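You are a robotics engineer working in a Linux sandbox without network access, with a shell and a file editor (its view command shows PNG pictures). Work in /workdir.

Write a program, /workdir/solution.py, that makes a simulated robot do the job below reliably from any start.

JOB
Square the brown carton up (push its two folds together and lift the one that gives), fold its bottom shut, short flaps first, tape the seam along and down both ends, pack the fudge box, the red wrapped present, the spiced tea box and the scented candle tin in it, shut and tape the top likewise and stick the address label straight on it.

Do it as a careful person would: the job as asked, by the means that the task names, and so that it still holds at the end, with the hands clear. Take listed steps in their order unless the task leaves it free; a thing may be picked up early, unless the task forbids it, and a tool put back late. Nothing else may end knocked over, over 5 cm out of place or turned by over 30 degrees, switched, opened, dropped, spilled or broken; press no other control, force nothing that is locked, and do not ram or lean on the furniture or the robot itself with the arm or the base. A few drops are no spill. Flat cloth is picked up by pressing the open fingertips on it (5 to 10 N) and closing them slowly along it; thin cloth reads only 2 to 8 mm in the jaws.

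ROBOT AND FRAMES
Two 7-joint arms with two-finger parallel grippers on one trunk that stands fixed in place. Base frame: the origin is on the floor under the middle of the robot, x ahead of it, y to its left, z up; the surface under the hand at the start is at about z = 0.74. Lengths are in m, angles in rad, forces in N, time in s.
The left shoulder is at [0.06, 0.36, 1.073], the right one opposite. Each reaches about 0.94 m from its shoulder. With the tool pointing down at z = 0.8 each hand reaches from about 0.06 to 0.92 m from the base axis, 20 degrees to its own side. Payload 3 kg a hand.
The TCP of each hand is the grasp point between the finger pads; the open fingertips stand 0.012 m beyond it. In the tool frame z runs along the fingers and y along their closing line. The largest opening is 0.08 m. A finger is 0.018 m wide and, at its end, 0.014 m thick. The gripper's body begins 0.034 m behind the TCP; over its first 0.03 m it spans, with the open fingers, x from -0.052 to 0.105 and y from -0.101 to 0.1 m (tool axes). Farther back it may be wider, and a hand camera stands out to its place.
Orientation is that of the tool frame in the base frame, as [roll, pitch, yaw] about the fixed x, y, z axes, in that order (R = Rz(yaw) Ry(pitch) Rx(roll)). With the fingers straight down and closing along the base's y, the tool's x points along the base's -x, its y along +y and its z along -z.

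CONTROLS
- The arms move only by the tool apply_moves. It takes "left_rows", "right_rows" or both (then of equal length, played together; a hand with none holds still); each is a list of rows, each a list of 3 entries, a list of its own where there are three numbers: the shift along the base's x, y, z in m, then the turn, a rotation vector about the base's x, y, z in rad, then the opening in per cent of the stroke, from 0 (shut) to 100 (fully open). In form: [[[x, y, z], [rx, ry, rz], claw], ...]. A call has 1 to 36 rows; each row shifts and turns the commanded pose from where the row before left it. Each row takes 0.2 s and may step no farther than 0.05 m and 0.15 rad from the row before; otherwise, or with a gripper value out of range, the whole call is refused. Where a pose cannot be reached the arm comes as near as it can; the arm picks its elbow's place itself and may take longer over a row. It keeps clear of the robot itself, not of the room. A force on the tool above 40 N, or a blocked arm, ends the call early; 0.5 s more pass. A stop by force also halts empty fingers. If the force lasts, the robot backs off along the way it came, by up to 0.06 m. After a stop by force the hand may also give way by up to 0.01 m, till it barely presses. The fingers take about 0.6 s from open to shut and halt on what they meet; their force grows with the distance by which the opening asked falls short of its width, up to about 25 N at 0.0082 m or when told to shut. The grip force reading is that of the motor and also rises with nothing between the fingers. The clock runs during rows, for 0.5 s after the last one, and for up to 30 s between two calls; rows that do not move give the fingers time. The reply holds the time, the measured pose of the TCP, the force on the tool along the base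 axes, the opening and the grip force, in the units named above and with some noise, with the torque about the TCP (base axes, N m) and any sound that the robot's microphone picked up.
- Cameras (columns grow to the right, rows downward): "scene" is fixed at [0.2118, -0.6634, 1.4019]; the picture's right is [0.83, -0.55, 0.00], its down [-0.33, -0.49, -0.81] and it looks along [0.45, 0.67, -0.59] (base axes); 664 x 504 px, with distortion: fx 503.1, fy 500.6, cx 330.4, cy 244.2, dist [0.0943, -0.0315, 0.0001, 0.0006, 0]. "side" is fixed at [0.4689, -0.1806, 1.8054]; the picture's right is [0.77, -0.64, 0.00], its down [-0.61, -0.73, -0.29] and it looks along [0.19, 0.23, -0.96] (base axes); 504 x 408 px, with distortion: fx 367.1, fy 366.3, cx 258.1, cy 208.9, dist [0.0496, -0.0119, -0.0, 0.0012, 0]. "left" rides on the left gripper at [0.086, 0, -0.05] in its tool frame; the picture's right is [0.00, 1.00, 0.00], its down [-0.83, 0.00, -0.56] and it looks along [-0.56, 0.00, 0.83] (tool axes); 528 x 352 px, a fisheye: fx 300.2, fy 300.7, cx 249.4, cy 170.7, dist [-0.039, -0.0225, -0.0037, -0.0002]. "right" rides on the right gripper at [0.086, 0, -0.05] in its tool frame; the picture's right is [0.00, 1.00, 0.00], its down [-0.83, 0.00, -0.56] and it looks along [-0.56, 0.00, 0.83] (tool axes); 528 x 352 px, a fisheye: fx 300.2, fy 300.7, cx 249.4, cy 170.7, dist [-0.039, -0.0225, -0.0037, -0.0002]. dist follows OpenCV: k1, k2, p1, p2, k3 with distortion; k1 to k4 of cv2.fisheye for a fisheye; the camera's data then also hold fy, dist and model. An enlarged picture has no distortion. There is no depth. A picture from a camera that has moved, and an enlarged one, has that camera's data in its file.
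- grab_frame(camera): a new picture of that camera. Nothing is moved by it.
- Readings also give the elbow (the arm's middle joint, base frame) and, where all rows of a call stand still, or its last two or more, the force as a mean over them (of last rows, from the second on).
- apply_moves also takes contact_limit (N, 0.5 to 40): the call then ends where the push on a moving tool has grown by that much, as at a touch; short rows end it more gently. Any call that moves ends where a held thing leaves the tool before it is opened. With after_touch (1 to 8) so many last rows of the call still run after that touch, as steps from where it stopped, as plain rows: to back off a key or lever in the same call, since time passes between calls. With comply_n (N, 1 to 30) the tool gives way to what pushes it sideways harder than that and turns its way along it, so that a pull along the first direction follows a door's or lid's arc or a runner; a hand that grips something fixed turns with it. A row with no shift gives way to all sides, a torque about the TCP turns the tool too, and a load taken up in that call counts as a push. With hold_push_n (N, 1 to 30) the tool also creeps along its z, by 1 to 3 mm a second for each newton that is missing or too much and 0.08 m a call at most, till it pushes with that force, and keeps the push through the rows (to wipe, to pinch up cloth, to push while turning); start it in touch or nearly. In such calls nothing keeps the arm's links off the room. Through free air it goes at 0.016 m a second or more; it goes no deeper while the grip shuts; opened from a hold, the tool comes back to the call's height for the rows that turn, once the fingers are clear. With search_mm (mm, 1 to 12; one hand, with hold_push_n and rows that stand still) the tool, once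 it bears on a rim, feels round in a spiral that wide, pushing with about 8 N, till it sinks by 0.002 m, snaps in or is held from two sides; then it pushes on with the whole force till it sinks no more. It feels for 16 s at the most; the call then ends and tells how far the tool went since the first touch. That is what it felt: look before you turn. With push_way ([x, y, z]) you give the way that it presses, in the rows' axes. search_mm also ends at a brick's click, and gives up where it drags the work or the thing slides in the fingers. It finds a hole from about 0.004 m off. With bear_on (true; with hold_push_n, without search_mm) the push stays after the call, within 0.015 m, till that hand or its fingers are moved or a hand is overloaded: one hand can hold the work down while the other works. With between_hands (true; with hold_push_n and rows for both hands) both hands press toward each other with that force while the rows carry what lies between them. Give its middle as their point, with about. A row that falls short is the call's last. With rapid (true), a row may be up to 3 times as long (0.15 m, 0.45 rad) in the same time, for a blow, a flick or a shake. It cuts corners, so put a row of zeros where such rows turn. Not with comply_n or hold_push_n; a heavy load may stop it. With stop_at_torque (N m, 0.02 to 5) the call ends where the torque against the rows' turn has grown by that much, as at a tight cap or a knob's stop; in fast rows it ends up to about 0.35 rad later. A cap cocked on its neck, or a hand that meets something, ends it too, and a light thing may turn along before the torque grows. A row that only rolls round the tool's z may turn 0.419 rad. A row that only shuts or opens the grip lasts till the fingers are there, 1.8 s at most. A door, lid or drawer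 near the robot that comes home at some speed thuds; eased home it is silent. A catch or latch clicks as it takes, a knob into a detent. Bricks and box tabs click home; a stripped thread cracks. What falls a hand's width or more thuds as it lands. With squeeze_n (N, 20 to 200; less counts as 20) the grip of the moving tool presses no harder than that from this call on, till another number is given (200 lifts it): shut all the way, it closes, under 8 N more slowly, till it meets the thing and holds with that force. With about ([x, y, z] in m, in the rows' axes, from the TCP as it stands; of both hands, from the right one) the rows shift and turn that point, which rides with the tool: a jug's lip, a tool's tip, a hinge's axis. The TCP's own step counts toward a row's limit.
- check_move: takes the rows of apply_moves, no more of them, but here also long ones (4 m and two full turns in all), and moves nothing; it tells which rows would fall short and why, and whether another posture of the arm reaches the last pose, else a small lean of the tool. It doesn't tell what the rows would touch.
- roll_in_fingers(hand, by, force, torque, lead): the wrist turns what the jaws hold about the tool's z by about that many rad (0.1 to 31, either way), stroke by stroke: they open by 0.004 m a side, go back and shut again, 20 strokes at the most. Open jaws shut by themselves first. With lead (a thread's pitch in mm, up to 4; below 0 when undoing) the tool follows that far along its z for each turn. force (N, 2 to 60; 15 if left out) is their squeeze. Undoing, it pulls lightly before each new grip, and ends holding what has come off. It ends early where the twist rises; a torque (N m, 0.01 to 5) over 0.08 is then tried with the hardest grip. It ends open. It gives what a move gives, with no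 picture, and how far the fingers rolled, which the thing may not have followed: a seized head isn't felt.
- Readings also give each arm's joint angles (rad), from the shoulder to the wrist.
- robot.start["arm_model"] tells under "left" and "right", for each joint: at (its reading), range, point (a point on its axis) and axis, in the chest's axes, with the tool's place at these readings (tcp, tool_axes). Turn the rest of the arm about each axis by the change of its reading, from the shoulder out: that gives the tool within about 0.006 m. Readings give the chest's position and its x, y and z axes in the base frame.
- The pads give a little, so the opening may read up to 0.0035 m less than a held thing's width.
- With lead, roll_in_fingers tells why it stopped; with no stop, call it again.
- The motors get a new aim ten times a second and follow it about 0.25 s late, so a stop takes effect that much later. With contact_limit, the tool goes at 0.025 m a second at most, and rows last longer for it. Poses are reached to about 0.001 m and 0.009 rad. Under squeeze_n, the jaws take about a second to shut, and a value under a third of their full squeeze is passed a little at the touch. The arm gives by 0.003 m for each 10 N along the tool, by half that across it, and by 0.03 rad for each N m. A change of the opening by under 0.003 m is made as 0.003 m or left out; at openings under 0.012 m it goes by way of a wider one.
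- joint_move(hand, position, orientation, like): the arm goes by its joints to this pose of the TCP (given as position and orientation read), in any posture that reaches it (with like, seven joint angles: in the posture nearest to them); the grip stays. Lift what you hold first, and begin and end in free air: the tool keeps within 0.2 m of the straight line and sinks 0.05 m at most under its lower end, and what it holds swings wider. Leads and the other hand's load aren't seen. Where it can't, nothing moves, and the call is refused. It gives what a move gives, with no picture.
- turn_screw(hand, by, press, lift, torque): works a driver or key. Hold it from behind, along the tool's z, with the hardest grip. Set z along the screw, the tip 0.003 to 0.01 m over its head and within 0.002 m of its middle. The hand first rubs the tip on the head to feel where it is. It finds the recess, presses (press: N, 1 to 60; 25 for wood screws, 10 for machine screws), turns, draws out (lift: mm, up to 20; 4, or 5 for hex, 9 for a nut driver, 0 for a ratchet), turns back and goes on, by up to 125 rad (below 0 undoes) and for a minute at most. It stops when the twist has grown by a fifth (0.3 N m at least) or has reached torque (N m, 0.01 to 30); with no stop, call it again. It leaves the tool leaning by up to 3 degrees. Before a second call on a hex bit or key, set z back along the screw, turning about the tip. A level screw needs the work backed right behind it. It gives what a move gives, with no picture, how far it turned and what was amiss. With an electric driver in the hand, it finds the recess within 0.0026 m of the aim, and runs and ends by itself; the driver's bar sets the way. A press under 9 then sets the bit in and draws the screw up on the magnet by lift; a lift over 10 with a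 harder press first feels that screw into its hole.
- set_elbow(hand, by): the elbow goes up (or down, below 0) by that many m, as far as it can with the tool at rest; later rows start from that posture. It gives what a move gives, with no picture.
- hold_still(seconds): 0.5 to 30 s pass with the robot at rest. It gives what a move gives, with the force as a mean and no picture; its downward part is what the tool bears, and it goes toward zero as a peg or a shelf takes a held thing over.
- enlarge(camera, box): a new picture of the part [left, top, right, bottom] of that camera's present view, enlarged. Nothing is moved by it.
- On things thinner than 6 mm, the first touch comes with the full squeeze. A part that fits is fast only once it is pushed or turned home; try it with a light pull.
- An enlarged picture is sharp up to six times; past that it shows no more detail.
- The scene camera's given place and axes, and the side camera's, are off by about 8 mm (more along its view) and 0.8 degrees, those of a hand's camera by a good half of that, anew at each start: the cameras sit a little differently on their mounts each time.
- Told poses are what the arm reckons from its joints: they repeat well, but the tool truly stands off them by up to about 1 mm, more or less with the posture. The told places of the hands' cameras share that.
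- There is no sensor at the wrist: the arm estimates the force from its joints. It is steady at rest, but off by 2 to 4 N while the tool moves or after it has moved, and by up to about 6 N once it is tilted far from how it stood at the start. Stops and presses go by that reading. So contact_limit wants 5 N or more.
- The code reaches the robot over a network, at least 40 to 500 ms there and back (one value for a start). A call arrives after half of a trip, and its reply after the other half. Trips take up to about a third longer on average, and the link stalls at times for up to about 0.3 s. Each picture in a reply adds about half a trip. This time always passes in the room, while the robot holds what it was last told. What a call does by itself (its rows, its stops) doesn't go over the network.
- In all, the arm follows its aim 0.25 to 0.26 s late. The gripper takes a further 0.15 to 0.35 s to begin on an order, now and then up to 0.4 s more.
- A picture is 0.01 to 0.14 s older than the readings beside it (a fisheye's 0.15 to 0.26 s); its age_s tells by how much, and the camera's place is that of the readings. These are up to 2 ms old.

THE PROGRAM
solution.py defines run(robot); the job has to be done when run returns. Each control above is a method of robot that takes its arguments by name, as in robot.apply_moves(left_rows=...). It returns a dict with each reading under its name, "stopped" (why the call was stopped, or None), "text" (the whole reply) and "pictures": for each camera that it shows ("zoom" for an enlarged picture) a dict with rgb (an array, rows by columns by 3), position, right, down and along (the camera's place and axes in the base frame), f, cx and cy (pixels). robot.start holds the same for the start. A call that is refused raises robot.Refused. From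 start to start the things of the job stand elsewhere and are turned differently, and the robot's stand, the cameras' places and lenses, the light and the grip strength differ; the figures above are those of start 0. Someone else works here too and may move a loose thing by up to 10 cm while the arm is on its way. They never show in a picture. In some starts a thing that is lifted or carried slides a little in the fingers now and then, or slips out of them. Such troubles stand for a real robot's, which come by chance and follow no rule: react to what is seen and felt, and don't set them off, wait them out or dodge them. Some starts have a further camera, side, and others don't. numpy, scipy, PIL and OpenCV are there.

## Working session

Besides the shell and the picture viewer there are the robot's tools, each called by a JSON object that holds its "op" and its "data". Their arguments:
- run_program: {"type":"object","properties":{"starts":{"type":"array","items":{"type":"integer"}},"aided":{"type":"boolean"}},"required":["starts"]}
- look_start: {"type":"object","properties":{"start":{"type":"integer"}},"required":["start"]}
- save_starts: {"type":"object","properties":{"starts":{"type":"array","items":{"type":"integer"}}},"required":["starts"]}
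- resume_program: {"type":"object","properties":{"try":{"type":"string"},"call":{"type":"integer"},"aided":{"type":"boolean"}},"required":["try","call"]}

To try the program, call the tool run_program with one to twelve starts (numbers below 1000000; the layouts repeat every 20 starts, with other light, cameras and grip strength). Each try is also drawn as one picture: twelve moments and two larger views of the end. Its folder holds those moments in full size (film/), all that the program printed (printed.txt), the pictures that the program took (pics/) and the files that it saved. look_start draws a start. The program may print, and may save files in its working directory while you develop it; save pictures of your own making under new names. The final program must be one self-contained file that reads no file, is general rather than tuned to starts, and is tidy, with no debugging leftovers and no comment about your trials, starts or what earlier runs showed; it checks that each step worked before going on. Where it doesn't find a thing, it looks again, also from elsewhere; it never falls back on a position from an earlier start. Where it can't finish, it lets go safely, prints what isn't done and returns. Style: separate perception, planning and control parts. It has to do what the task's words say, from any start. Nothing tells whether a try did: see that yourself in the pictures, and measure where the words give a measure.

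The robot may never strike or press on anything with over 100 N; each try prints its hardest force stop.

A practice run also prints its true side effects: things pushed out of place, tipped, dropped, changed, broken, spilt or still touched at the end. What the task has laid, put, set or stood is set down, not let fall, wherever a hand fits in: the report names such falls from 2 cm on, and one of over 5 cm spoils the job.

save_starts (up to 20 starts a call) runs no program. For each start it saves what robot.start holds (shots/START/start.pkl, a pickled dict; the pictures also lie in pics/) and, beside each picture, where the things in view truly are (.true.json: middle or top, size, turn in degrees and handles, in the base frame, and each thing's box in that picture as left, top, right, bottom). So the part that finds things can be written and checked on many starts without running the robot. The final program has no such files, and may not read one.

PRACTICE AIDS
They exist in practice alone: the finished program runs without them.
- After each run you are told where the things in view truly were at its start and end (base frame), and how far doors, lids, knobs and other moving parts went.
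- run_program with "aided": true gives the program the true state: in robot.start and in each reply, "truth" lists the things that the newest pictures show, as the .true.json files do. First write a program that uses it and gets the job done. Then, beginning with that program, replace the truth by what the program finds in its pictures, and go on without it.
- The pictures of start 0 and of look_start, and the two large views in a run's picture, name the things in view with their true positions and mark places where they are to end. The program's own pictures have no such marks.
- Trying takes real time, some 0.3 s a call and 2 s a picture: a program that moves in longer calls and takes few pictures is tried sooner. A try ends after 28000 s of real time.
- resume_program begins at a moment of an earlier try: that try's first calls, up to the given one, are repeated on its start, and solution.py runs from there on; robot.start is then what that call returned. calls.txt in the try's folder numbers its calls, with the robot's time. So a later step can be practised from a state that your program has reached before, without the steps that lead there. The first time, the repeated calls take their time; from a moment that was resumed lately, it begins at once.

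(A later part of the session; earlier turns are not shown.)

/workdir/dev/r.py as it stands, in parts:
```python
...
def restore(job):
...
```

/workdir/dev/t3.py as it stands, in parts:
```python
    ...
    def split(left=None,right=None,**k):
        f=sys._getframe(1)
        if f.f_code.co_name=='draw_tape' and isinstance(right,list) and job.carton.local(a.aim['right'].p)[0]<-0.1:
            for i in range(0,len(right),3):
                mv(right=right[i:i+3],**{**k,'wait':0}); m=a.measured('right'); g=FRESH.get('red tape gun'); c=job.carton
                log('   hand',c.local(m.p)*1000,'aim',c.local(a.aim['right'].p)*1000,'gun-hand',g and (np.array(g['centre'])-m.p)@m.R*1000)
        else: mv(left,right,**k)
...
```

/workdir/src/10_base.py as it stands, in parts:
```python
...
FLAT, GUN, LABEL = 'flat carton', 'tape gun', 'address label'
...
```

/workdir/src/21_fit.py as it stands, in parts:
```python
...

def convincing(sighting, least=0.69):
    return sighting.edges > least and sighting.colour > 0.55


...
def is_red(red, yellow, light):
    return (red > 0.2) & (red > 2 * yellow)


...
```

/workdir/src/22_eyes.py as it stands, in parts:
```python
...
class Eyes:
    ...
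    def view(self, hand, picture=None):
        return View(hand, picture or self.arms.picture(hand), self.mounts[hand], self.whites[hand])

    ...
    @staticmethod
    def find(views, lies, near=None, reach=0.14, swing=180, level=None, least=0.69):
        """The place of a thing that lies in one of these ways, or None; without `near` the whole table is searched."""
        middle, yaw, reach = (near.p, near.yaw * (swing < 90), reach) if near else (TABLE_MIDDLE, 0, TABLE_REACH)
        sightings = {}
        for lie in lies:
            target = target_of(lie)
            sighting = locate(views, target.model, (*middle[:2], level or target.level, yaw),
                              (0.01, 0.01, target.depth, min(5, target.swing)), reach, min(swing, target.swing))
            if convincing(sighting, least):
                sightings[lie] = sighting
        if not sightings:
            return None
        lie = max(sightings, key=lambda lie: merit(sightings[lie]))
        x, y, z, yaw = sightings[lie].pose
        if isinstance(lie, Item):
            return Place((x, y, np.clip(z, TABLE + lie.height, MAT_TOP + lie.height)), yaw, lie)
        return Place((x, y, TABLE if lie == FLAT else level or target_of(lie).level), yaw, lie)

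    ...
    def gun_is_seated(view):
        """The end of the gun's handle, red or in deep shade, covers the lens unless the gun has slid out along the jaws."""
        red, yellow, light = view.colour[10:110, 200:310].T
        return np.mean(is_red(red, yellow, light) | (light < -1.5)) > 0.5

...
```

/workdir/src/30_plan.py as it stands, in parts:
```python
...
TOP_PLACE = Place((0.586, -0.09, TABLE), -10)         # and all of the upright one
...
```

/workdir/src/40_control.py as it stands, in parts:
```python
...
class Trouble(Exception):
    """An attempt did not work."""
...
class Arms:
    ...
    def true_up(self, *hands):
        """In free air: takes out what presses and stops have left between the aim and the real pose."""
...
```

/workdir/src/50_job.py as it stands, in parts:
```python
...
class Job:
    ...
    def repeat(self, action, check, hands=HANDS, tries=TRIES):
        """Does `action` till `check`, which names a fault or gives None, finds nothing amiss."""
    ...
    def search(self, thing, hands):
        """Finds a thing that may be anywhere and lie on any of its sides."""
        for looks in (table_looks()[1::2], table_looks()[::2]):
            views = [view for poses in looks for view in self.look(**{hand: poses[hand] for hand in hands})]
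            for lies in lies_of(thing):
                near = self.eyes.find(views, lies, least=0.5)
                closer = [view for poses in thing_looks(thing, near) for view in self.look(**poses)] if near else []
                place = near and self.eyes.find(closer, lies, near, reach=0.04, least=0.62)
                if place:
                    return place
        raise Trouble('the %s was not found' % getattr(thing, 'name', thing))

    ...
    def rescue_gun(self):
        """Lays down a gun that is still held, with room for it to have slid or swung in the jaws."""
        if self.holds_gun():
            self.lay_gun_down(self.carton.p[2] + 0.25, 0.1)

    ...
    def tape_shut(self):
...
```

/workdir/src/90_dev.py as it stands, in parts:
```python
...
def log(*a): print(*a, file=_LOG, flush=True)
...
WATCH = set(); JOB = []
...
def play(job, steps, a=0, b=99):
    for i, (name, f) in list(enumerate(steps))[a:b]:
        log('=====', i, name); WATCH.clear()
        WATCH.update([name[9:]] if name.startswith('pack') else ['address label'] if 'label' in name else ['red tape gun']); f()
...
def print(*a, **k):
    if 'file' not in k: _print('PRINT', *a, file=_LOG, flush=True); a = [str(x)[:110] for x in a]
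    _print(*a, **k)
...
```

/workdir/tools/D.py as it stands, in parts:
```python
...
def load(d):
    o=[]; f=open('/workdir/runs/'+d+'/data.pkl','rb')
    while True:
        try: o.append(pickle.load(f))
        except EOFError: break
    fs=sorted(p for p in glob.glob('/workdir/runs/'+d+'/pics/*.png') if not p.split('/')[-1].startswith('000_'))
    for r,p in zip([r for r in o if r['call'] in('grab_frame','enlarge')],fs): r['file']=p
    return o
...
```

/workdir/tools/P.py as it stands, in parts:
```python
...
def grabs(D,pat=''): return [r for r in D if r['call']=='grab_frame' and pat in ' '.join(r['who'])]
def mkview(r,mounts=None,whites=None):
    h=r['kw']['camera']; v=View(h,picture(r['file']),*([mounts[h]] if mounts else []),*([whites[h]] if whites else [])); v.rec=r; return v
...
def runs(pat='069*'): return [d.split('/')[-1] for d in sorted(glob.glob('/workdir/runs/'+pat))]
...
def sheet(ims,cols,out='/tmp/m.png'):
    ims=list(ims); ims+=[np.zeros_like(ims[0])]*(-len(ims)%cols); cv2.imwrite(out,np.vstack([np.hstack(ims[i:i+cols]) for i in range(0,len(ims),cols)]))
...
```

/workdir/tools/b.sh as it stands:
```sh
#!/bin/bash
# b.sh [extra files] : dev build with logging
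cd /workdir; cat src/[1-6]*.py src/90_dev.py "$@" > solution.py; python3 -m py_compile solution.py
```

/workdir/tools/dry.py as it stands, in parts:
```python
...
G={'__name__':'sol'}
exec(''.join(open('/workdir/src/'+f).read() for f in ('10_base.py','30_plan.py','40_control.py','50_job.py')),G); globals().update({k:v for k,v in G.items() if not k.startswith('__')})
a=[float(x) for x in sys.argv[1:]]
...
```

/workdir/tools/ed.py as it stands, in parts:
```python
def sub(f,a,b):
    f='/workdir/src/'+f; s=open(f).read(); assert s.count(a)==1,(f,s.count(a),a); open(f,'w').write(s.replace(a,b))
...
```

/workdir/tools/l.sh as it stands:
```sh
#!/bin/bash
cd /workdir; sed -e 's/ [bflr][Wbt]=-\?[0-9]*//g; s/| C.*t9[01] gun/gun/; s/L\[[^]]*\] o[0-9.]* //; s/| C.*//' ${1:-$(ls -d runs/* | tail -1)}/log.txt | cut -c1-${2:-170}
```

```bash
cd /workdir && tools/l.sh runs/104_start5 150 | awk '!/look:/ || /reach/' | cut -c1-150 | head -90
```

```text
163 t336 joint_move right [-0.021, -0.117, 0.211, 2.279, 1.389, 0.805, 2.07] [-0.058, -0.325, -0.03, 2.395, -0.014, 1.072, -0.867]
SEE carton 2 ['e0.92 c0.97'] [ 0.6608 -0.0506  0.9165] y-25.6 s-1.4 [87, 89, 40, 37] err [0.8 0.9 0. ] 0.0 -0.3
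SEE tape gun  1 ['e0.99 c1.00'] [ 0.656  -0.4035  0.769 ] 9.7 err [-0.   0.5  0. ] -0.3
169 t350 clamp_carton:1581 R[1, 4, -3] o64.0 q0.01 g0 
170 t350 clamp_carton:1581 R[0, 2, -2] o64.0 q0.17 g0 
171 t352 clamp_carton:1582 R[0, 2, -1] o64.0 q0.09 g0 
172 t354 clamp_carton:1583 R[-4, -6, -1] o64.0 q-0.01 g1 
173 t356 slide_carton:1598 R[1, -3, -3] o64.0 q0.31 g0 
174 t357 release_carton:1591 R[-1, -6, 0] o64.0 q0.17 g0 
175 t358 release_carton:1592 R[0, 4, -2] o64.0 q0.25 g0 
176 t361 release_carton:1593 R[1, 3, -4] o64.0 q0.30 g0 
SEE carton 2 ['e0.92 c0.87'] [ 0.6138 -0.0868  0.9165] y-10.3 s-0.0 [83, 86, 37, 36] err [-0.2  0.7  0. ] 0.3 0.1
181 t372 fold_long_flaps:1411 R[1, 2, 0] o0.6 q0.21 g0 
182 t375 fold_long_flaps:1413 R[1, 2, -2] o0.6 q0.11 g0 
183 t377 fold_long_flaps:1414 R[1, -1, 4] o0.6 q0.35 g0 
184 t378 fold_long_flaps:1415 R[-2, -1, 8] o0.6 q0.19 g0 
185 t380 fold_long_flaps:1416 R[-3, 0, 18] o0.6 q0.23 g0 
186 t383 fold_long_flaps:1417 R[-5, -2, 17] o0.6 q0.15 g0 
187 t386 fold_long_flaps:1418 R[-4, -2, 18] o0.6 q0.22 g0 
188 t387 fold_long_flaps:1419 R[-2, -1, 17] o0.6 q0.36 g0 
189 t388 fold_long_flaps:1420 R[-2, -1, 17] o0.6 q0.38 g0 
190 t389 fold_long_flaps:1421 R[0, 3, -2] o0.6 q0.16 g0 
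191 t391 fold_long_flaps:1422 R[0, 2, -1] o0.6 q0.24 g0 
SEE carton 1 ['e0.88 c0.97', 'e0.72 c1.00'] [ 0.6167 -0.0731  0.9165] y-8.9 s0.6 [90, 90, 90, 89] err [0.2 0.9 0. ] 0.1 0.3
SEE tape gun  1 ['e0.99 c1.00'] [ 0.6557 -0.4035  0.769 ] 9.6 err [-0.3  0.5  0. ] -0.4 stale
197 t403 hover_over:1270 R[0, -1, -1] o44.3 q-0.12 g0 gun[0.656, -0.404, 0.769] y10.0 t0
SEE tape gun  1 ['e0.72 c0.90'] [ 0.6582 -0.4023  0.769 ] 9.6 err [2.2 1.7 0. ] -0.4
199 t406 fetch_gun:1507 R[0, 0, 1] o44.3 q0.00 g0 gun[0.656, -0.404, 0.769] y10.0 t0
200 t407 fetch_gun:1508 R[1, -1, 0] o22.1 q0.09 g32 gun[0.655, -0.403, 0.769] y10.0 t0
201 t409 fetch_gun:1512 R[0, 1, -6] o22.1 q0.07 g32 gun[0.655, -0.403, 0.878] y10.0 t0
202 t414 fetch_gun:1513 R[0, 2, -6] o22.1 q0.36 g33 gun[0.775, -0.361, 0.956] y-3.0 t90
203 t417 fetch_gun:1514 R[1, 4, -7] o22.1 q0.33 g32 gun[0.814, -0.103, 1.033] y-10.0 t90
204 t418 fetch_gun:1515 R[0, 3, -6] o22.1 q0.33 g32 gun[0.798, -0.101, 1.023] y-10.0 t90
206 t422 draw_tape:1530 R[7, 3, -7] o23.7 q-0.68 g32 gun[0.781, -0.1, 1.023] y-7.0 t90 heard: rip
207 t427 draw_tape:1534 R[3, 3, 1] o22.1 q-0.28 g32 gun[0.67, -0.082, 1.079] y-9.0 t90 heard: rip, rip, rip
208 t430 hold_top:1522 R[0, 1, 3] o22.1 q-0.14 g32 gun[0.67, -0.082, 1.079] y-9.0 t90
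209 t431 hold_top:1523 R[1, 2, 2] o22.1 q-0.11 g32 gun[0.67, -0.082, 1.079] y-9.0 t90
210 t432 hold_top:1524 R[1, 2, 1] o22.1 q-0.06 g31 gun[0.67, -0.082, 1.079] y-9.0 t90
211 t435 hold_top:1525 R[1, 2, 1] o22.1 q-0.09 g32 gun[0.67, -0.082, 1.079] y-9.0 t90
212 t440 draw_tape:1536 R[2, 1, 1] o22.1 q-0.27 g32 gun[0.503, -0.056, 1.079] y-9.0 t90 heard: rip, rip, rip
213 t442 hold_top:1522 R[0, 2, 2] o22.1 q-0.12 g33 gun[0.504, -0.056, 1.079] y-9.0 t90
214 t444 hold_top:1523 R[0, 3, 2] o22.1 q-0.13 g32 gun[0.504, -0.056, 1.079] y-9.0 t90
215 t445 hold_top:1524 R[-1, 3, 2] o22.1 q-0.14 g32 gun[0.504, -0.056, 1.079] y-9.0 t90
216 t448 hold_top:1525 R[0, 2, 1] o22.1 q-0.18 g32 gun[0.503, -0.056, 1.079] y-9.0 t90
217 t454 draw_tape:1540 R[-8, 3, -6] o22.1 q0.87 g32 gun[0.368, -0.035, 0.987] y-9.0 t90 heard: rip, rip
218 t458 draw_tape:1540 R[-7, 3, -5] o22.5 q0.88 g32 gun[0.371, -0.035, 0.935] y-9.0 t90 heard: rip
219 t461 draw_tape:1540 R[-8, 4, -6] o22.1 q0.57 g32 gun[0.445, -0.047, 0.997] y-9.0 t90 heard: snap
220 t462 set_elbow [0.019, -0.316, 0.564, 2.78, 2.279, 0.981, -0.093] [0.019, -0.316, 0.564, 2.78, 2.279, 0.981, -0.093] right hand out of reach, appr
221 t468 draw_tape:1542 R[-1, 2, -7] o22.1 q0.41 g32 gun[0.53, -0.231, 0.958] y-9.0 t90
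222 t473 lay_gun_down:1468 R[-1, 0, -3] o22.1 q0.20 g32 gun[0.654, -0.402, 0.793] y10.0 t1
223 t474 lay_gun_down:1468 R[1, -1, -6] o22.1 q0.07 g32 gun[0.652, -0.401, 0.794] y10.0 t0
224 t476 lay_gun_down:1469 R[0, 0, -4] o22.1 q0.14 g32 gun[0.653, -0.401, 0.77] y10.0 t0
225 t477 lay_gun_down:1470 R[0, 0, 0] o48.1 q-0.06 g0 gun[0.653, -0.4, 0.769] y10.0 t0
233 t491 joint_move left [-1.463, -0.206, 1.894, 1.592, 0.253, 1.415, -0.717] [0.623, 0.077, -0.073, 1.593, 0.054, 1.396, -0.586]
SEE carton 2 ['e0.72 c0.95', 'e0.98 c0.90'] [ 0.6177 -0.0735  0.9165] y-8.7 s0.5 [90, 90, 90, 90] err [-0.3  0.5  0. ] 0.0 0.3
SEE tape gun  1 ['e0.99 c1.00'] [ 0.6525 -0.4002  0.769 ] 9.9 err [-0.5 -0.2  0. ] -0.1
236 t501 clamp_carton:1581 R[1, 4, -2] o64.0 q0.37 g0 
237 t502 clamp_carton:1582 R[-1, 2, -2] o64.0 q0.38 g0 
238 t504 clamp_carton:1583 R[-1, -6, -1] o64.0 q0.28 g0 
239 t506 roll_carton:1606 R[-1, -5, -4] o64.0 q0.29 g0 
240 t512 roll_carton:1608 R[-1, -5, -4] o64.0 q0.24 g0 
241 t513 roll_carton:1609 R[-1, -6, -2] o64.0 q0.19 g1 
242 t515 release_carton:1591 R[0, -6, -2] o64.0 q0.49 g0 
243 t516 release_carton:1592 R[0, 4, -3] o64.0 q0.21 g0 
244 t517 release_carton:1593 R[0, 2, -2] o64.0 q0.12 g0 
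SEE carton 2 ['e0.85 c0.94'] [ 0.5861 -0.0891  0.8425] y-9.9 s-0.3 [-1, 1, 1, 1] err [0.1 0.4 0. ] 0.4 -0.1
PRINT DONE
```

```bash
cd /workdir && python3 - <<'E'
import re,glob,collections,numpy as np
T=collections.defaultdict(list)
for f in glob.glob('runs/0[89]*/log.txt')+glob.glob('runs/10*/log.txt'):
    for l in open(f):
        m=re.match(r"SEE (tape gun|upturned tape gun|Edged).*? (\d+) (\[.*?\]) \[.*err \[ *(\S+) +(\S+)",l)
        if not m: continue
        s=[(float(a),float(b)) for a,b in re.findall(r'e([\d.]+) c([\d.]+)',m.group(3))]
        e,c=max([x for x in s if x[1]>0.55] or s,key=lambda x:x[0]*min(x[1],0.6))
        ok=abs(float(m.group(4)))<20 and abs(float(m.group(5).strip(']')))<20
        T[m.group(1),ok].append((c,e,f.split('/')[1]))
for k,v in T.items(): print(k,len(v),sorted(v)[:5] if k[1] else sorted(v)[-5:])
E
```

```text
('tape gun', True) 167 [(0.6, 0.71, '096_start4'), (0.62, 0.58, '082_start56'), (0.62, 0.59, '082_start56'), (0.65, 0.65, '096_start3'), (0.73, 0.74, '096_start0')]
('upturned tape gun', False) 19 [(0.67, 0.59, '103_start5'), (0.67, 0.61, '103_start5'), (0.67, 0.62, '103_start5'), (0.67, 0.62, '103_start5'), (0.67, 0.67, '103_start5')]
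('Edged', True) 26 [(0.98, 0.68, '099_start5'), (0.98, 0.68, '099_start5'), (0.98, 0.71, '099_start5'), (0.98, 0.79, '103_start5'), (0.98, 0.8, '102_start5')]
('tape gun', False) 1 [(0.56, 0.62, '103_start5')]
('Edged', False) 9 [(0.61, 0.73, '103_start5'), (0.61, 0.73, '103_start5'), (0.61, 0.73, '103_start5'), (0.61, 0.73, '103_start5'), (0.61, 0.73, '103_start5')]
```

```bash
cd /workdir && python3 - <<'E'
import re,glob,collections,numpy as np
T=collections.defaultdict(list)
for f in glob.glob('runs/0[789]*/log.txt')+glob.glob('runs/10*/log.txt'):
    prev=''
    for l in open(f):
        m=re.match(r"SEE ([a-zE ]+).*? (\d+) (\[.*?\]) \[.*err \[ *(\S+) +(\S+)",l)
        if m and 'hover_over' not in prev:
            s=[(float(a),float(b)) for a,b in re.findall(r'e([\d.]+) c([\d.]+)',m.group(3))]
            e,c=max([x for x in s if x[1]>0.55] or s,key=lambda x:x[0]*min(x[1],0.6))
            ok=abs(float(m.group(4)))<20 and abs(float(m.group(5).strip(']')))<20
            if ok: T[m.group(1).strip(),m.group(2)].append(c)
        prev=l
for k,v in sorted(T.items()): print(k,len(v),np.percentile(v,[0,5,50]).round(2))
E
```

```text
('Edged', '3') 26 [0.98 0.98 1.  ]
('address label', '1') 23 [0.89 1.   1.  ]
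('address label', '2') 22 [0.83 0.94 1.  ]
('address label', '3') 2 [0.56 0.57 0.68]
('address label', '6') 42 [0.62 0.97 1.  ]
('carton', '1') 80 [0.97 0.97 1.  ]
('carton', '2') 505 [0.8  0.88 0.99]
('flat carton', '2') 76 [1. 1. 1.]
('flat carton', '6') 42 [0.98 0.98 1.  ]
('fudge box', '1') 22 [0.64 0.71 0.89]
('fudge box', '3') 4 [0.56 0.58 0.71]
('fudge box', '6') 42 [0.76 0.9  0.94]
('red wrapped present', '1') 22 [0.76 0.76 0.84]
('red wrapped present', '3') 3 [0.76 0.76 0.76]
('red wrapped present', '6') 40 [0.69 0.74 0.78]
('scented candle tin', '1') 22 [1. 1. 1.]
('scented candle tin', '6') 42 [0.92 0.93 0.96]
('spiced tea box', '1') 25 [0.58 0.58 0.62]
('spiced tea box', '6') 42 [0.62 0.65 0.71]
('tape gun', '1') 208 [1. 1. 1.]
('tape gun', '3') 14 [1. 1. 1.]
('tape gun', '6') 54 [0.6  0.74 1.  ]
('upturned tape gun', '1') 4 [1. 1. 1.]
('upturned tape gun', '3') 18 [0.93 0.93 0.98]
```

```bash
cd /workdir && cat > /tmp/p.py <<'E'
exec(open('/workdir/tools/ed.py').read())
sub('21_fit.py','''def convincing(sighting, least=0.69):
    return sighting.edges > least and sighting.colour > 0.55''','''def convincing(sighting, least=0.69, tinted=0.55):
    return sighting.edges > least and sighting.colour > tinted''')
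sub('22_eyes.py','level=None, least=0.69):','level=None, **demands):')
sub('22_eyes.py','convincing(sighting, least):','convincing(sighting, **demands):')
sub('50_job.py','reach=0.04, least=0.62)','reach=0.04, least=0.62, tinted=0.8 if thing == GUN else 0.55)')
E
python3 /tmp/p.py; head -12 runs/095_start73/log.txt | cut -c1-200; ls runs/095_start73/pics | head -4; sed -n '1,3p' runs/095_start73/calls.txt; grep -n "" runs/083_start73/calls.txt | sed -n '244,275p' | cut -c1-120
```

```text
246 t636 look:1190 L[0, 5, 16] o72.8 R[0, 0, 0] o79.9 q-0.14 g0 | C[0.6, -0.011, 0.792] y-9.0 t90 bW=93 bt=90 ft=90 lW=87 lt=90 rW=87 rt=90 gun[0.644, -0.413, 0.769] y8.0 t0
SEE tape gun  1 ['e0.99 c1.00'] [ 0.6437 -0.4134  0.769 ] 8.0 err [-0.3 -0.4  0. ] 0.0
248 t640 hover_over:1223 L[0, 5, 16] o72.8 R[1, -1, 0] o43.9 q0.05 g0 | C[0.6, -0.011, 0.792] y-9.0 t90 bW=93 bb=90 bt=90 ft=90 lW=87 lt=90 rW=87 rt=90 gun[0.644, -0.413, 0.769] y8.0 t0
SEE tape gun  1 ['e0.75 c1.00'] [ 0.6452 -0.4131  0.769 ] 8.3 err [ 1.2 -0.1  0. ] 0.3
250 t643 fetch_gun:1443 L[-1, 5, 17] o72.8 R[0, -1, 1] o43.9 q0.05 g0 | C[0.6, -0.011, 0.792] y-9.0 t90 bW=93 bb=90 bt=90 ft=90 lW=87 lt=90 rW=87 rt=90 gun[0.644, -0.413, 0.769] y8.0 t0
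251 t645 fetch_gun:1444 L[0, 5, 16] o72.8 R[0, -1, 0] o22.1 q0.04 g29 | C[0.6, -0.011, 0.792] y-9.0 t90 bW=93 bb=90 bt=90 ft=90 lW=88 lt=90 rW=88 rt=90 gun[0.644, -0.414, 0.769] y8.0 t0
252 t647 fetch_gun:1448 L[0, 4, 16] o72.8 R[0, -1, -4] o22.1 q0.12 g29 | C[0.6, -0.011, 0.792] y-9.0 t90 bW=93 bb=90 bt=90 ft=90 lW=88 lt=90 rW=88 rt=90 gun[0.643, -0.414, 0.878] y8.0 t1
253 t652 fetch_gun:1449 L[0, 4, 14] o72.8 R[-1, 0, -2] o22.1 q0.21 g29 | C[0.6, -0.011, 0.792] y-9.0 t90 bW=92 bb=90 bt=90 ft=90 lW=88 lt=90 rW=88 rt=90 gun[0.746, -0.377, 0.956] y-7.0 t90
254 t655 fetch_gun:1450 L[-1, 4, 15] o72.8 R[-1, -1, -2] o22.1 q0.21 g28 | C[0.6, -0.011, 0.792] y-9.0 t90 bW=92 bb=90 bt=90 ft=90 lW=88 lt=90 rW=88 rt=90 gun[0.786, -0.12, 0.957] y-8.0 t90
255 t656 fetch_gun:1451 L[0, 4, 15] o72.8 R[1, 0, -2] o22.1 q0.31 g29 | C[0.6, -0.011, 0.792] y-9.0 t90 bW=92 bb=90 bt=90 ft=90 lW=88 lt=90 rW=88 rt=90 gun[0.77, -0.117, 0.948] y-8.0 t90
257 t661 draw_tape:1466 L[-1, 5, 15] o72.8 R[6, 0, -2] o24.1 q-0.73 g29 | C[0.6, -0.011, 0.792] y-9.0 t90 bW=92 bt=90 ft=90 lW=88 lt=90 rW=88 rt=90 gun[0.753, -0.114, 0.947] y-4.0 t90 heard: rip
258 t667 draw_tape:1470 L[0, 5, 17] o72.8 R[2, 0, 7] o22.1 q-0.30 g29 | C[0.6, -0.011, 0.792] y-9.0 t90 bW=92 bt=90 ft=90 lW=88 lt=90 rW=88 rt=90 gun[0.644, -0.096, 1.004] y-8.0 t90 heard: rip, rip, r
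287_right.json
287_right.png
289_right.json
289_right.png
1 2.4 s apply_moves
2 2.7 s grab_frame
3 3.3 s grab_frame
244:244 630.3 s apply_moves
245:245 630.7 s grab_frame
246:246 636.3 s apply_moves
247:247 636.8 s grab_frame
248:248 640.1 s apply_moves
249:249 640.5 s grab_frame
250:250 643.5 s apply_moves
251:251 645.5 s apply_moves
252:252 647.8 s apply_moves
253:253 652.9 s apply_moves
254:254 656.1 s apply_moves
255:255 657.4 s apply_moves
256:256 658.5 s apply_moves
257:257 662.5 s apply_moves
258:258 664.4 s apply_moves
259:259 666.3 s apply_moves
260:260 668.3 s apply_moves
261:261 674.0 s apply_moves
262:262 677.7 s apply_moves
263:263 678.9 s apply_moves
264:264 680.4 s apply_moves
265:265 683.6 s apply_moves
266:266 689.3 s apply_moves
267:267 691.1 s apply_moves
268:268 692.2 s apply_moves
269:269 693.7 s apply_moves
270:270 696.8 s apply_moves
271:271 704.7 s apply_moves
272:272 708.8 s apply_moves
273:273 712.1 s apply_moves
274:274 716.6 s apply_moves
275:275 718.0 s set_elbow
```

```bash
cd /workdir && cat tools/res2.py; python3 - <<'E'
import sys; sys.path.insert(0,'/workdir/tools'); from D import *
D=load('095_start73'); print(D[0]['mounts'],D[0]['whites'])
E
grep SEE runs/095_start73/log.txt | cut -c1-150
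```

```text
# res2.py run call held_pic top? : state for resuming a run made without the dev build
import sys; sys.path.insert(0,'/workdir/tools'); from Q import *
d,n,pic,top=sys.argv[1],int(sys.argv[2]),[int(x) for x in sys.argv[3].split(',')],int(sys.argv[4]); flaps=eval(sys.argv[5]) if len(sys.argv)>5 else [90]*4
F,V=qsetup(d); m,w=pickle.load(open('/workdir/runs/%s/mounts2.pkl'%d,'rb')); E=Eyes(None); P=(BOTTOM_PLACE,TOP_PLACE)[top]
c=E.carton([V(p) for p in pic],Carton((*P.p[:2],(RIM_ON_FLAPS,RIM_ON_BOTTOM)[top]),P.yaw,0,zip(FLAPS,flaps)))
vs=[V(f) for f in F[:12]]; print('CALL0=%d'%n); print('def restore(job):')
for k,x in(('mounts',m),('whites',w)): print('    job.eyes.%s={h:np.array(v) for h,v in %r.items()}'%(k,{h:v.tolist() for h,v in x.items()}))
print('    job.carton=Carton(%s,%s,%s,zip(FLAPS,%s))'%(c.p.tolist(),c.yaw,c.shear,[float(c.flaps[f]) for f in FLAPS]))
for nm in 'GUN LABEL FUDGE PRESENT TEA CANDLE'.split():
    p=E.find(vs[-2:]+vs[6:8]+vs[2:4],[eval(nm)]); print('    job.places[%s]=Place(%s,%s,%s)'%(nm,p.p.tolist(),p.yaw,nm))
print('    job.gun_home=job.places[GUN]')
{'left': array([ 0.00022369, -0.00098492,  0.00376165, -0.00665718,  0.00079721,
        0.01002016]), 'right': array([ 0.00686103, -0.00072038,  0.0007117 ,  0.00030973, -0.00999976,
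       -0.00340998])} {'left': array([5.29335213, 5.16078806, 5.02025795]), 'right': array([5.344069  , 5.27023888, 5.15666819])}
SEE tape gun  1 ['e0.99 c1.00'] [ 0.6437 -0.4134  0.769 ] 8.0 err [-0.3 -0.4  0. ] 0.0
SEE tape gun  1 ['e0.75 c1.00'] [ 0.6452 -0.4131  0.769 ] 8.3 err [ 1.2 -0.1  0. ] 0.3
SEE carton 2 ['e0.70 c0.97', 'e0.96 c0.92'] [ 0.5924 -0.0876  0.8425] y-9.3 s2.5 [90, 90, 90, 90] err [0.4 0.4 0. ] -0.1 -0.0
SEE address label  1 ['e0.96 c1.00'] [0.7436 0.2152 0.815 ] 7.8 err [1.6 1.2 0. ] -0.2
SEE address label  1 ['e0.97 c1.00'] [0.7413 0.2136 0.815 ] 7.6 err [-0.7 -0.4  0. ] -0.4
SEE carton 2 ['e0.79 c0.86', 'e0.88 c0.81'] [ 0.5927 -0.0881  0.8425] y-9.3 s2.6 [90, 90, 90, 90] err [0.2 0.4 0. ] 0.2 0.1
SEE address label  2 ['e1.00 c0.94'] [ 0.598  -0.0529  0.8442] -8.5 err [ 1.   0.1 -0.8] 0.5
SEE tape gun  1 ['e1.00 c1.00'] [ 0.6439 -0.4147  0.769 ] 8.2 err [-0.1 -0.7  0. ] 0.2
```

```bash
cd /workdir && ls runs/083_start73/pics | grep png | sed -n '60,90p' | tr '\n' ' '; python3 - <<'E'
import glob
print(open('/workdir/runs/083_start73/calls.txt').read().split('\n')[238:246])
E
```

```text
262_left.png 263_right.png 266_right.png 285_right.png 287_right.png 289_right.png 322_left.png 323_right.png 325_left.png 326_right.png 329_left.png 330_right.png 332_left.png 333_right.png 335_left.png 336_right.png 339_right.png 349_right.png 351_right.png 353_left.png 354_right.png 356_left.png 357_right.png 359_left.png 360_right.png 365_left.png 366_right.png 368_left.png 369_right.png 373_left.png 374_right.png ['239 620.3 s apply_moves', '240 621.4 s apply_moves', '241 622.7 s apply_moves', '242 625.4 s apply_moves', '243 629.2 s apply_moves', '244 630.3 s apply_moves', '245 630.7 s grab_frame', '246 636.3 s apply_moves']
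```

```bash
cd /workdir && python3 tools/res2.py 083_start73 255 285 1 > dev/r.py; cat >> dev/r.py <<'E'
LIMIT=200
def main(job, steps):
    restore(job); WATCH.add('red tape gun'); job.carton_goal=TOP_PLACE
    job.arms.aim['right']=job.arms.aim['right']._replace(grip=0)
    first=[True]
    def act():
        if first.pop() if first else False:
            try:
                job.arms.true_up('right')
                if not job.eyes.gun_is_seated(job.eyes.view('right')): raise Trouble('the tape gun has slid in the jaws')
                print('SEATED?!')
            finally: job.rescue_gun()
        else: job.tape_shut()
    job.repeat(act, job.tape_fault, tries=5); play(job,steps,10,12); print('DONE')
E
grep carton= dev/r.py; tools/b.sh dev/r.py
```

```text
    job.carton=Carton([0.5905340582220078, -0.08807121685690147, 0.8424999999999999],-9.321653772062099,2.18455346474137,zip(FLAPS,[90.0, 89.81367907512073, 90.15135200615555, 88.27390866325487]))
```

{"op": "resume_program", "data": {"try": "083_start73", "call": 255, "aided": true}}

```text
start 73: the program ran to its end; ended at 1085 s after 201 calls; force stops 0; side effects: tape gun on the floor; picture: runs/105_start73/film.png
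truly, at the start (base frame, m): brown carton middle [0.658, -0.059, 0.742], turned -64.0 degrees; fudge box middle [0.627, 0.199, 0.761], turned -2.0 degrees; brown carton inside top [0.618, -0.079, 0.818], turned -64.0 degrees; red wrapped present middle [0.529, 0.293, 0.763], turned 0.0 degrees; spiced tea box middle [0.629, 0.291, 0.765], turned 3.0 degrees; scented candle tin middle [0.529, 0.199, 0.764], turned -90.0 degrees; address label middle [0.742, 0.214, 0.815], turned -82.0 degrees; plywood mat middle [0.579, 0.245, 0.743], turned -90.0 degrees; label feeder middle [0.768, 0.217, 0.777], turned -82.0 degrees; brown carton back bottom flap middle [0.644, -0.233, 0.751], turned to 0.0 degrees (shut 90.0, open 0.0); brown carton right bottom flap middle [0.663, -0.262, 0.744], turned to -0.0 degrees (shut 90.0, open 0.0); brown carton back wall middle [0.724, -0.193, 0.751], turned to 178.0 degrees (shut 90.0, open 0.0); red tape gun middle [0.642, -0.413, 0.769], turned 8.0 degrees; brown carton right wall middle [0.74, -0.225, 0.744], turned to 2.0 degrees (shut 90.0, open 0.0); brown carton front bottom flap middle [0.578, -0.098, 0.742], turned to 0.0 degrees (shut 90.0, open 0.0); brown carton left bottom flap middle [0.566, -0.065, 0.748], turned to 0.0 degrees (shut 90.0, open 0.0)
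truly, at the end (base frame, m): brown carton middle [0.6, -0.011, 0.792], turned -9.0 degrees; address label middle [0.742, 0.214, 0.815], turned -82.0 degrees; brown carton right top flap middle [0.663, -0.101, 0.84], turned to 88.5 degrees (shut 90.0, open 0.0); brown carton left top flap middle [0.518, -0.074, 0.84], turned to 88.4 degrees (shut 90.0, open 0.0); brown carton back top flap middle [0.585, -0.14, 0.872], turned to 39.5 degrees (shut 90.0, open 0.0); brown carton left wall middle [0.48, -0.069, 0.792], turned to 87.5 degrees (shut 90.0, open 0.0); brown carton right wall middle [0.701, -0.106, 0.792], turned to 87.5 degrees (shut 90.0, open 0.0); brown carton front top flap middle [0.596, -0.035, 0.873], turned to 38.9 degrees (shut 90.0, open 0.0); brown carton back wall middle [0.581, -0.164, 0.792], turned to 92.5 degrees (shut 90.0, open 0.0); leaflet middle [1.013, -0.128, 0.873], turned -94.0 degrees; plywood mat middle [0.579, 0.245, 0.743], turned -90.0 degrees
truly, parts that move: brown carton back bottom flap turns from 90 (shut) to 0 (open) degrees: 0 at the start, 0 to 90 on the way, 90 at the end; brown carton right bottom flap turns from 90 (shut) to 0 (open) degrees: -0 at the start, -0 to 89.7 on the way, 89.7 at the end; brown carton back wall turns from 90 (shut) to 0 (open) degrees: 178 at the start, 92.5 to 178 on the way, 92.5 at the end; brown carton right wall turns from 90 (shut) to 0 (open) degrees: 2 at the start, 2 to 87.5 on the way, 87.5 at the end; brown carton front bottom flap turns from 90 (shut) to 0 (open) degrees: 0 at the start, 0 to 90 on the way, 90 at the end; brown carton left bottom flap turns from 90 (shut) to 0 (open) degrees: 0 at the start, 0 to 89.7 on the way, 89.7 at the end; brown carton left top flap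 turns from 90 (shut) to 0 (open) degrees: 90 at the start, 88.4 to 90 on the way, 88.4 at the end; brown carton left wall turns from 90 (shut) to 0 (open) degrees: 87.4 at the start, 87.4 to 87.5 on the way, 87.5 at the end
SEATED?!
Trouble: stopped in row 24 (right hand): the held thing left the tool; the commanded pose is now the measured 
Fault: the flaps did not stay shut
Trouble: the tape gun was not found
Fault: the flaps did not stay shut
Trouble: the tape gun was not found
Fault: the flaps did not stay shut
Trouble: the tape gun was not found
SystemError('too many calls')
```

```bash
cd /workdir && tools/l.sh runs/105_start73 220 | head -12; ls runs/105_start73/pics | head -3; cat runs/083_start73/printed.txt | head; python3 - <<'E'
import sys; sys.path.insert(0,'/workdir/tools'); from P import *
D=load('105_start73'); G=grabs(D); v=mkview(G[0],D[0]['mounts'],D[0]['whites']); print(G[0]['n'],G[0]['fresh'].get('red tape gun'))
red,yellow,light=v.colour[10:110,200:310].T; print(np.mean(is_red(red,yellow,light)),np.mean(light<-1.5),np.median(light))
D2=load('104_start5'); G2=[r for r in grabs(D2) if 'fetch_gun' in r['who'][0]]; v2=mkview(G2[0],D2[0]['mounts'],D2[0]['whites'])
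sheet([v.rgb[:,:,::-1],v2.rgb[:,:,::-1]],2)
E
```

```text
PRINT SEATED?!
257 t665 lay_gun_down:1468 R[0, -2, 1] o0.0 q0.03 g23 
PRINT Trouble: stopped in row 24 (right hand): the held thing left the tool; the commanded pose is now the measured one
258 t668 withdraw:1227 R[0, -1, 1] o0.0 q0.01 g22 
259 t669 withdraw:1227 R[-1, -1, 0] o0.0 q-0.14 g22 
260 t674 look:1233 R[1, 0, 1] o79.6 q-0.02 g0 
261 t676 look:1233 R[1, 0, 1] o79.6 q-0.01 g0 
264 t680 look:1233 R[1, 0, -1] o79.6 q0.09 g0 
267 t684 joint_move left [1.365, 0.038, -0.775, 1.845, 0.073, 1.194, -0.569] [0.639, 0.031, -0.038, 1.841, 0.049, 1.196, -0.552]
SEE carton 2 ['e0.81 c0.92', 'e0.72 c0.89'] [ 0.5905 -0.087   0.8425] y-9.4 s2.6 [87, 90, 86, 40] err [-0.   0.5  0. ] 0.1 0.1
PRINT Fault: the flaps did not stay shut
268 t688 look:1233 R[2, 0, 0] o79.6 q0.19 g0 
299_right.json
299_right.png
306_left.json
Fault: the flaps did not stay shut
Trouble: the tape gun was not found
Fault: the flaps did not stay shut
Trouble: the tape gun was not found
Fault: the flaps did not stay shut
Trouble: the tape gun was not found
Fault: the flaps did not stay shut
Trouble: the tape gun was not found
Fault: the flaps did not stay shut
Stopped: the flaps did not stay shut.
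256 {'name': 'red tape gun', 'centre': [0.771, -0.118, 0.948], 'size': [0.307, 0.125, 0.058], 'yaw': -7.0, 'tilt': 90, 'foot_top_z': [0.79, 1.106], 'handles': [[0.748, -0.115, 1.04]]}
0.9736363636363636 0.9692727272727273 -2.6468997
```

View /tmp/m.png

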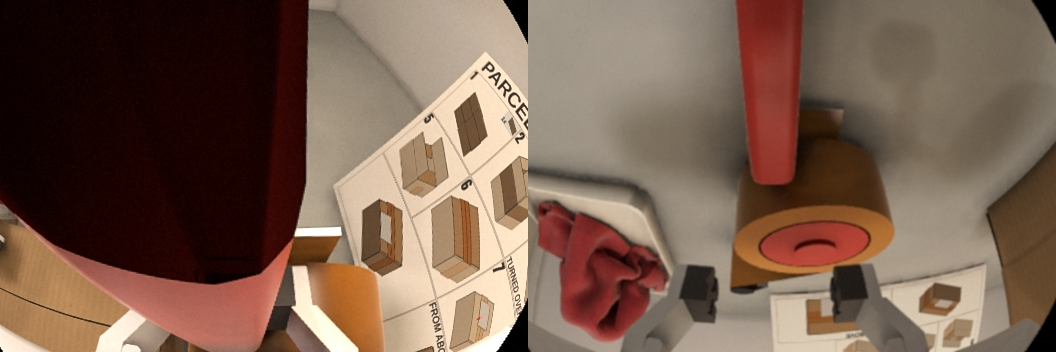

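```bash
cd /workdir && cp dev/r.py dev/r73.py && cat >> dev/r.py <<'E'
def main(job, steps):
    restore(job); WATCH.add('red tape gun')
    print(job.eyes.gun_is_seated(job.eyes.view('right')), FRESH.get('red tape gun')['centre'], job.arms.reading['right_position'])
E
tools/b.sh dev/r.py; grep -n -B2 -A22 'def fetch_gun' old/final_083.py | sed -n '10,60p'; grep -n -A8 'def draw_tape' old/final_083.py
```

```text
1436-            raise Trouble('the tape gun was missed')
1437-        arms.shift(0.11 * Z, ['right'], step=0.02)
1438-        arms.travel(right=gun_upright(self.carton), height=0)
1439-
1440-    def hold_top(self, along, across, lean, force):
1441-        arms = self.arms
1442-        arms.move(left=[shifted(arms.aim['left'], 0.025 * Z), top_hold(self.carton, along, across, lean, 0.03)])
1443-        arms.true_up('left')
1444-        arms.move(left=top_hold(self.carton, along, across, lean, 0.004), step=0.012)
1445-        arms.bear_down('left', force, rows=10)
1446-
1447-    def draw_tape(self):
1448-        """Up the far end, along the seam and down the near end, where the tape is cut."""
1449-        arms, carton = self.arms, self.carton
1450-        arms.move(right=gun_pose(carton, 0.158, -0.03, 86), step=0.025)
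1451-        arms.move(right=gun_pose(carton, *TAPE_READY), step=0.01)
1447:    def draw_tape(self):
1448-        """Up the far end, along the seam and down the near end, where the tape is cut."""
1449-        arms, carton = self.arms, self.carton
1450-        arms.move(right=gun_pose(carton, 0.158, -0.03, 86), step=0.025)
1451-        arms.move(right=gun_pose(carton, *TAPE_READY), step=0.01)
1452-        arms.true_up('right')
1453-        arms.move(right=gun_path(carton, TAPE_START, 0.003), wait=2)
1454-        for wind in (12, 16, 20):
1455-            if 'rip' not in arms.heard:
```

{"op": "resume_program", "data": {"try": "083_start73", "call": 256, "aided": true}}

```text
start 73: the program ran to its end; ended at 661 s after 1 calls; force stops 0; side effects: parcel back top is still touched; parcel front top is still touched; tape gun is still touched; picture: runs/106_start73/film.png
truly, at the start (base frame, m): brown carton middle [0.658, -0.059, 0.742], turned -64.0 degrees; fudge box middle [0.627, 0.199, 0.761], turned -2.0 degrees; brown carton inside top [0.618, -0.079, 0.818], turned -64.0 degrees; red wrapped present middle [0.529, 0.293, 0.763], turned 0.0 degrees; spiced tea box middle [0.629, 0.291, 0.765], turned 3.0 degrees; scented candle tin middle [0.529, 0.199, 0.764], turned -90.0 degrees; address label middle [0.742, 0.214, 0.815], turned -82.0 degrees; plywood mat middle [0.579, 0.245, 0.743], turned -90.0 degrees; label feeder middle [0.768, 0.217, 0.777], turned -82.0 degrees; brown carton back bottom flap middle [0.644, -0.233, 0.751], turned to 0.0 degrees (shut 90.0, open 0.0); brown carton right bottom flap middle [0.663, -0.262, 0.744], turned to -0.0 degrees (shut 90.0, open 0.0); brown carton back wall middle [0.724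, -0.193, 0.751], turned to 178.0 degrees (shut 90.0, open 0.0); red tape gun middle [0.642, -0.413, 0.769], turned 8.0 degrees; brown carton right wall middle [0.74, -0.225, 0.744], turned to 2.0 degrees (shut 90.0, open 0.0); brown carton front bottom flap middle [0.578, -0.098, 0.742], turned to 0.0 degrees (shut 90.0, open 0.0); brown carton left bottom flap middle [0.566, -0.065, 0.748], turned to 0.0 degrees (shut 90.0, open 0.0)
truly, at the end (base frame, m): brown carton middle [0.6, -0.011, 0.792], turned -9.0 degrees; red wrapped present middle [0.526, -0.078, 0.764], turned -98.0 degrees; spiced tea box middle [0.586, -0.111, 0.762], turned -100.0 degrees; address label middle [0.742, 0.214, 0.815], turned -82.0 degrees; brown carton left top flap middle [0.518, -0.074, 0.839], turned to 90.0 degrees (shut 90.0, open 0.0); red tape gun middle [0.769, -0.119, 0.937], turned -16.0 degrees; brown carton left wall middle [0.48, -0.07, 0.792], turned to 87.5 degrees (shut 90.0, open 0.0); brown carton front top flap middle [0.593, -0.049, 0.843], turned to 90.3 degrees (shut 90.0, open 0.0); brown carton back top flap middle [0.587, -0.126, 0.843], turned to 90.3 degrees (shut 90.0, open 0.0); brown carton back wall middle [0.581, -0.164, 0.792], turned to 92.5 degrees (shut 90.0, open 0.0); brown carton right top flap middle [0.663, -0.101, 0.839], turned to 90.0 degrees (shut 90.0, open 0.0); brown carton right wall middle [0.701, -0.106, 0.792], turned to 87.5 degrees (shut 90.0, open 0.0); leaflet middle [1.013, -0.128, 0.873], turned -94.0 degrees; plywood mat middle [0.579, 0.245, 0.743], turned -90.0 degrees; label feeder middle [0.768, 0.217, 0.777], turned -82.0 degrees
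truly, parts that move: brown carton back bottom flap turns from 90 (shut) to 0 (open) degrees: 0 at the start, 0 to 0 on the way, 0 at the end; brown carton right bottom flap turns from 90 (shut) to 0 (open) degrees: -0 at the start, -0 to -0 on the way, -0 at the end; brown carton back wall turns from 90 (shut) to 0 (open) degrees: 178 at the start, 92.5 to 178 on the way, 92.5 at the end; brown carton right wall turns from 90 (shut) to 0 (open) degrees: 2 at the start, 2 to 87.5 on the way, 87.5 at the end; brown carton front bottom flap turns from 90 (shut) to 0 (open) degrees: 0 at the start, 0 to 0 on the way, 0 at the end; brown carton left bottom flap turns from 90 (shut) to 0 (open) degrees: 0 at the start, 0 to 0 on the way, 0 at the end; brown carton left top flap turns from 90 (shut) to 0 (open) degrees: 90 at the start, 90 to 90 on the way, 90 at the end; brown carton left wall turns from 90 (shut) to 0 (open) degrees: 87.5 at the start, 87.5 to 87.5 on the way, 87.5 at the end
True [0.769, -0.119, 0.937] [0.749, -0.1158, 0.9736]
```

```bash
cd /workdir && python3 - <<'E'
import sys; sys.path.insert(0,'/workdir/tools'); from P import *
ims=[]
for d in ['106_start73','105_start73','095_start73']+runs('096*')+['104_start5']:
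    D=load(d); G=grabs(D)
    G=[r for r in G if r['who'] and r['who'][0].startswith('fetch_gun')] if not d.startswith(('105','106')) else G[:1]
    for r in G[:1]:
        if 'file' not in r: continue
        im=cv2.imread(r['file']); 
        t=r['fresh'].get('red tape gun'); R=Rotation.from_euler('xyz',r['right_orientation']).as_matrix()
        cv2.putText(im,d+' '+str(np.round((np.array(t['centre'])-r['right_position'])@R*1000)),(5,20),0,0.6,(0,255,0),2); ims.append(cv2.resize(im,None,fx=.75,fy=.75))
sheet(ims,4)
E
grep -h -A3 'draw_tape' runs/08[2-9]*/log.txt runs/09*/log.txt runs/07[5-9]*/log.txt | grep -c draw_tape; python3 - <<'E'
import glob,re,collections
C=collections.Counter()
for f in glob.glob('/workdir/runs/0[789]*/log.txt'):
    L=[l for l in open(f) if l[0].isdigit()]
    i=0
    while i<len(L):
        if 'hold_top' in L[i] and 'draw_tape' in L[i-1]:
            j=i-1
            while 'draw_tape' in L[j-1]: j-=1
            if 'hold_top' not in L[j-1]:
                seq=['rip' in l for l in L[j:i]]
                k=seq.index(True) if True in seq else None
                C[(len(seq)-k-1) if k is not None else None]+=1
        i+=1
print(C)
E
```

```text
562
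Counter({1: 66, None: 1})
```

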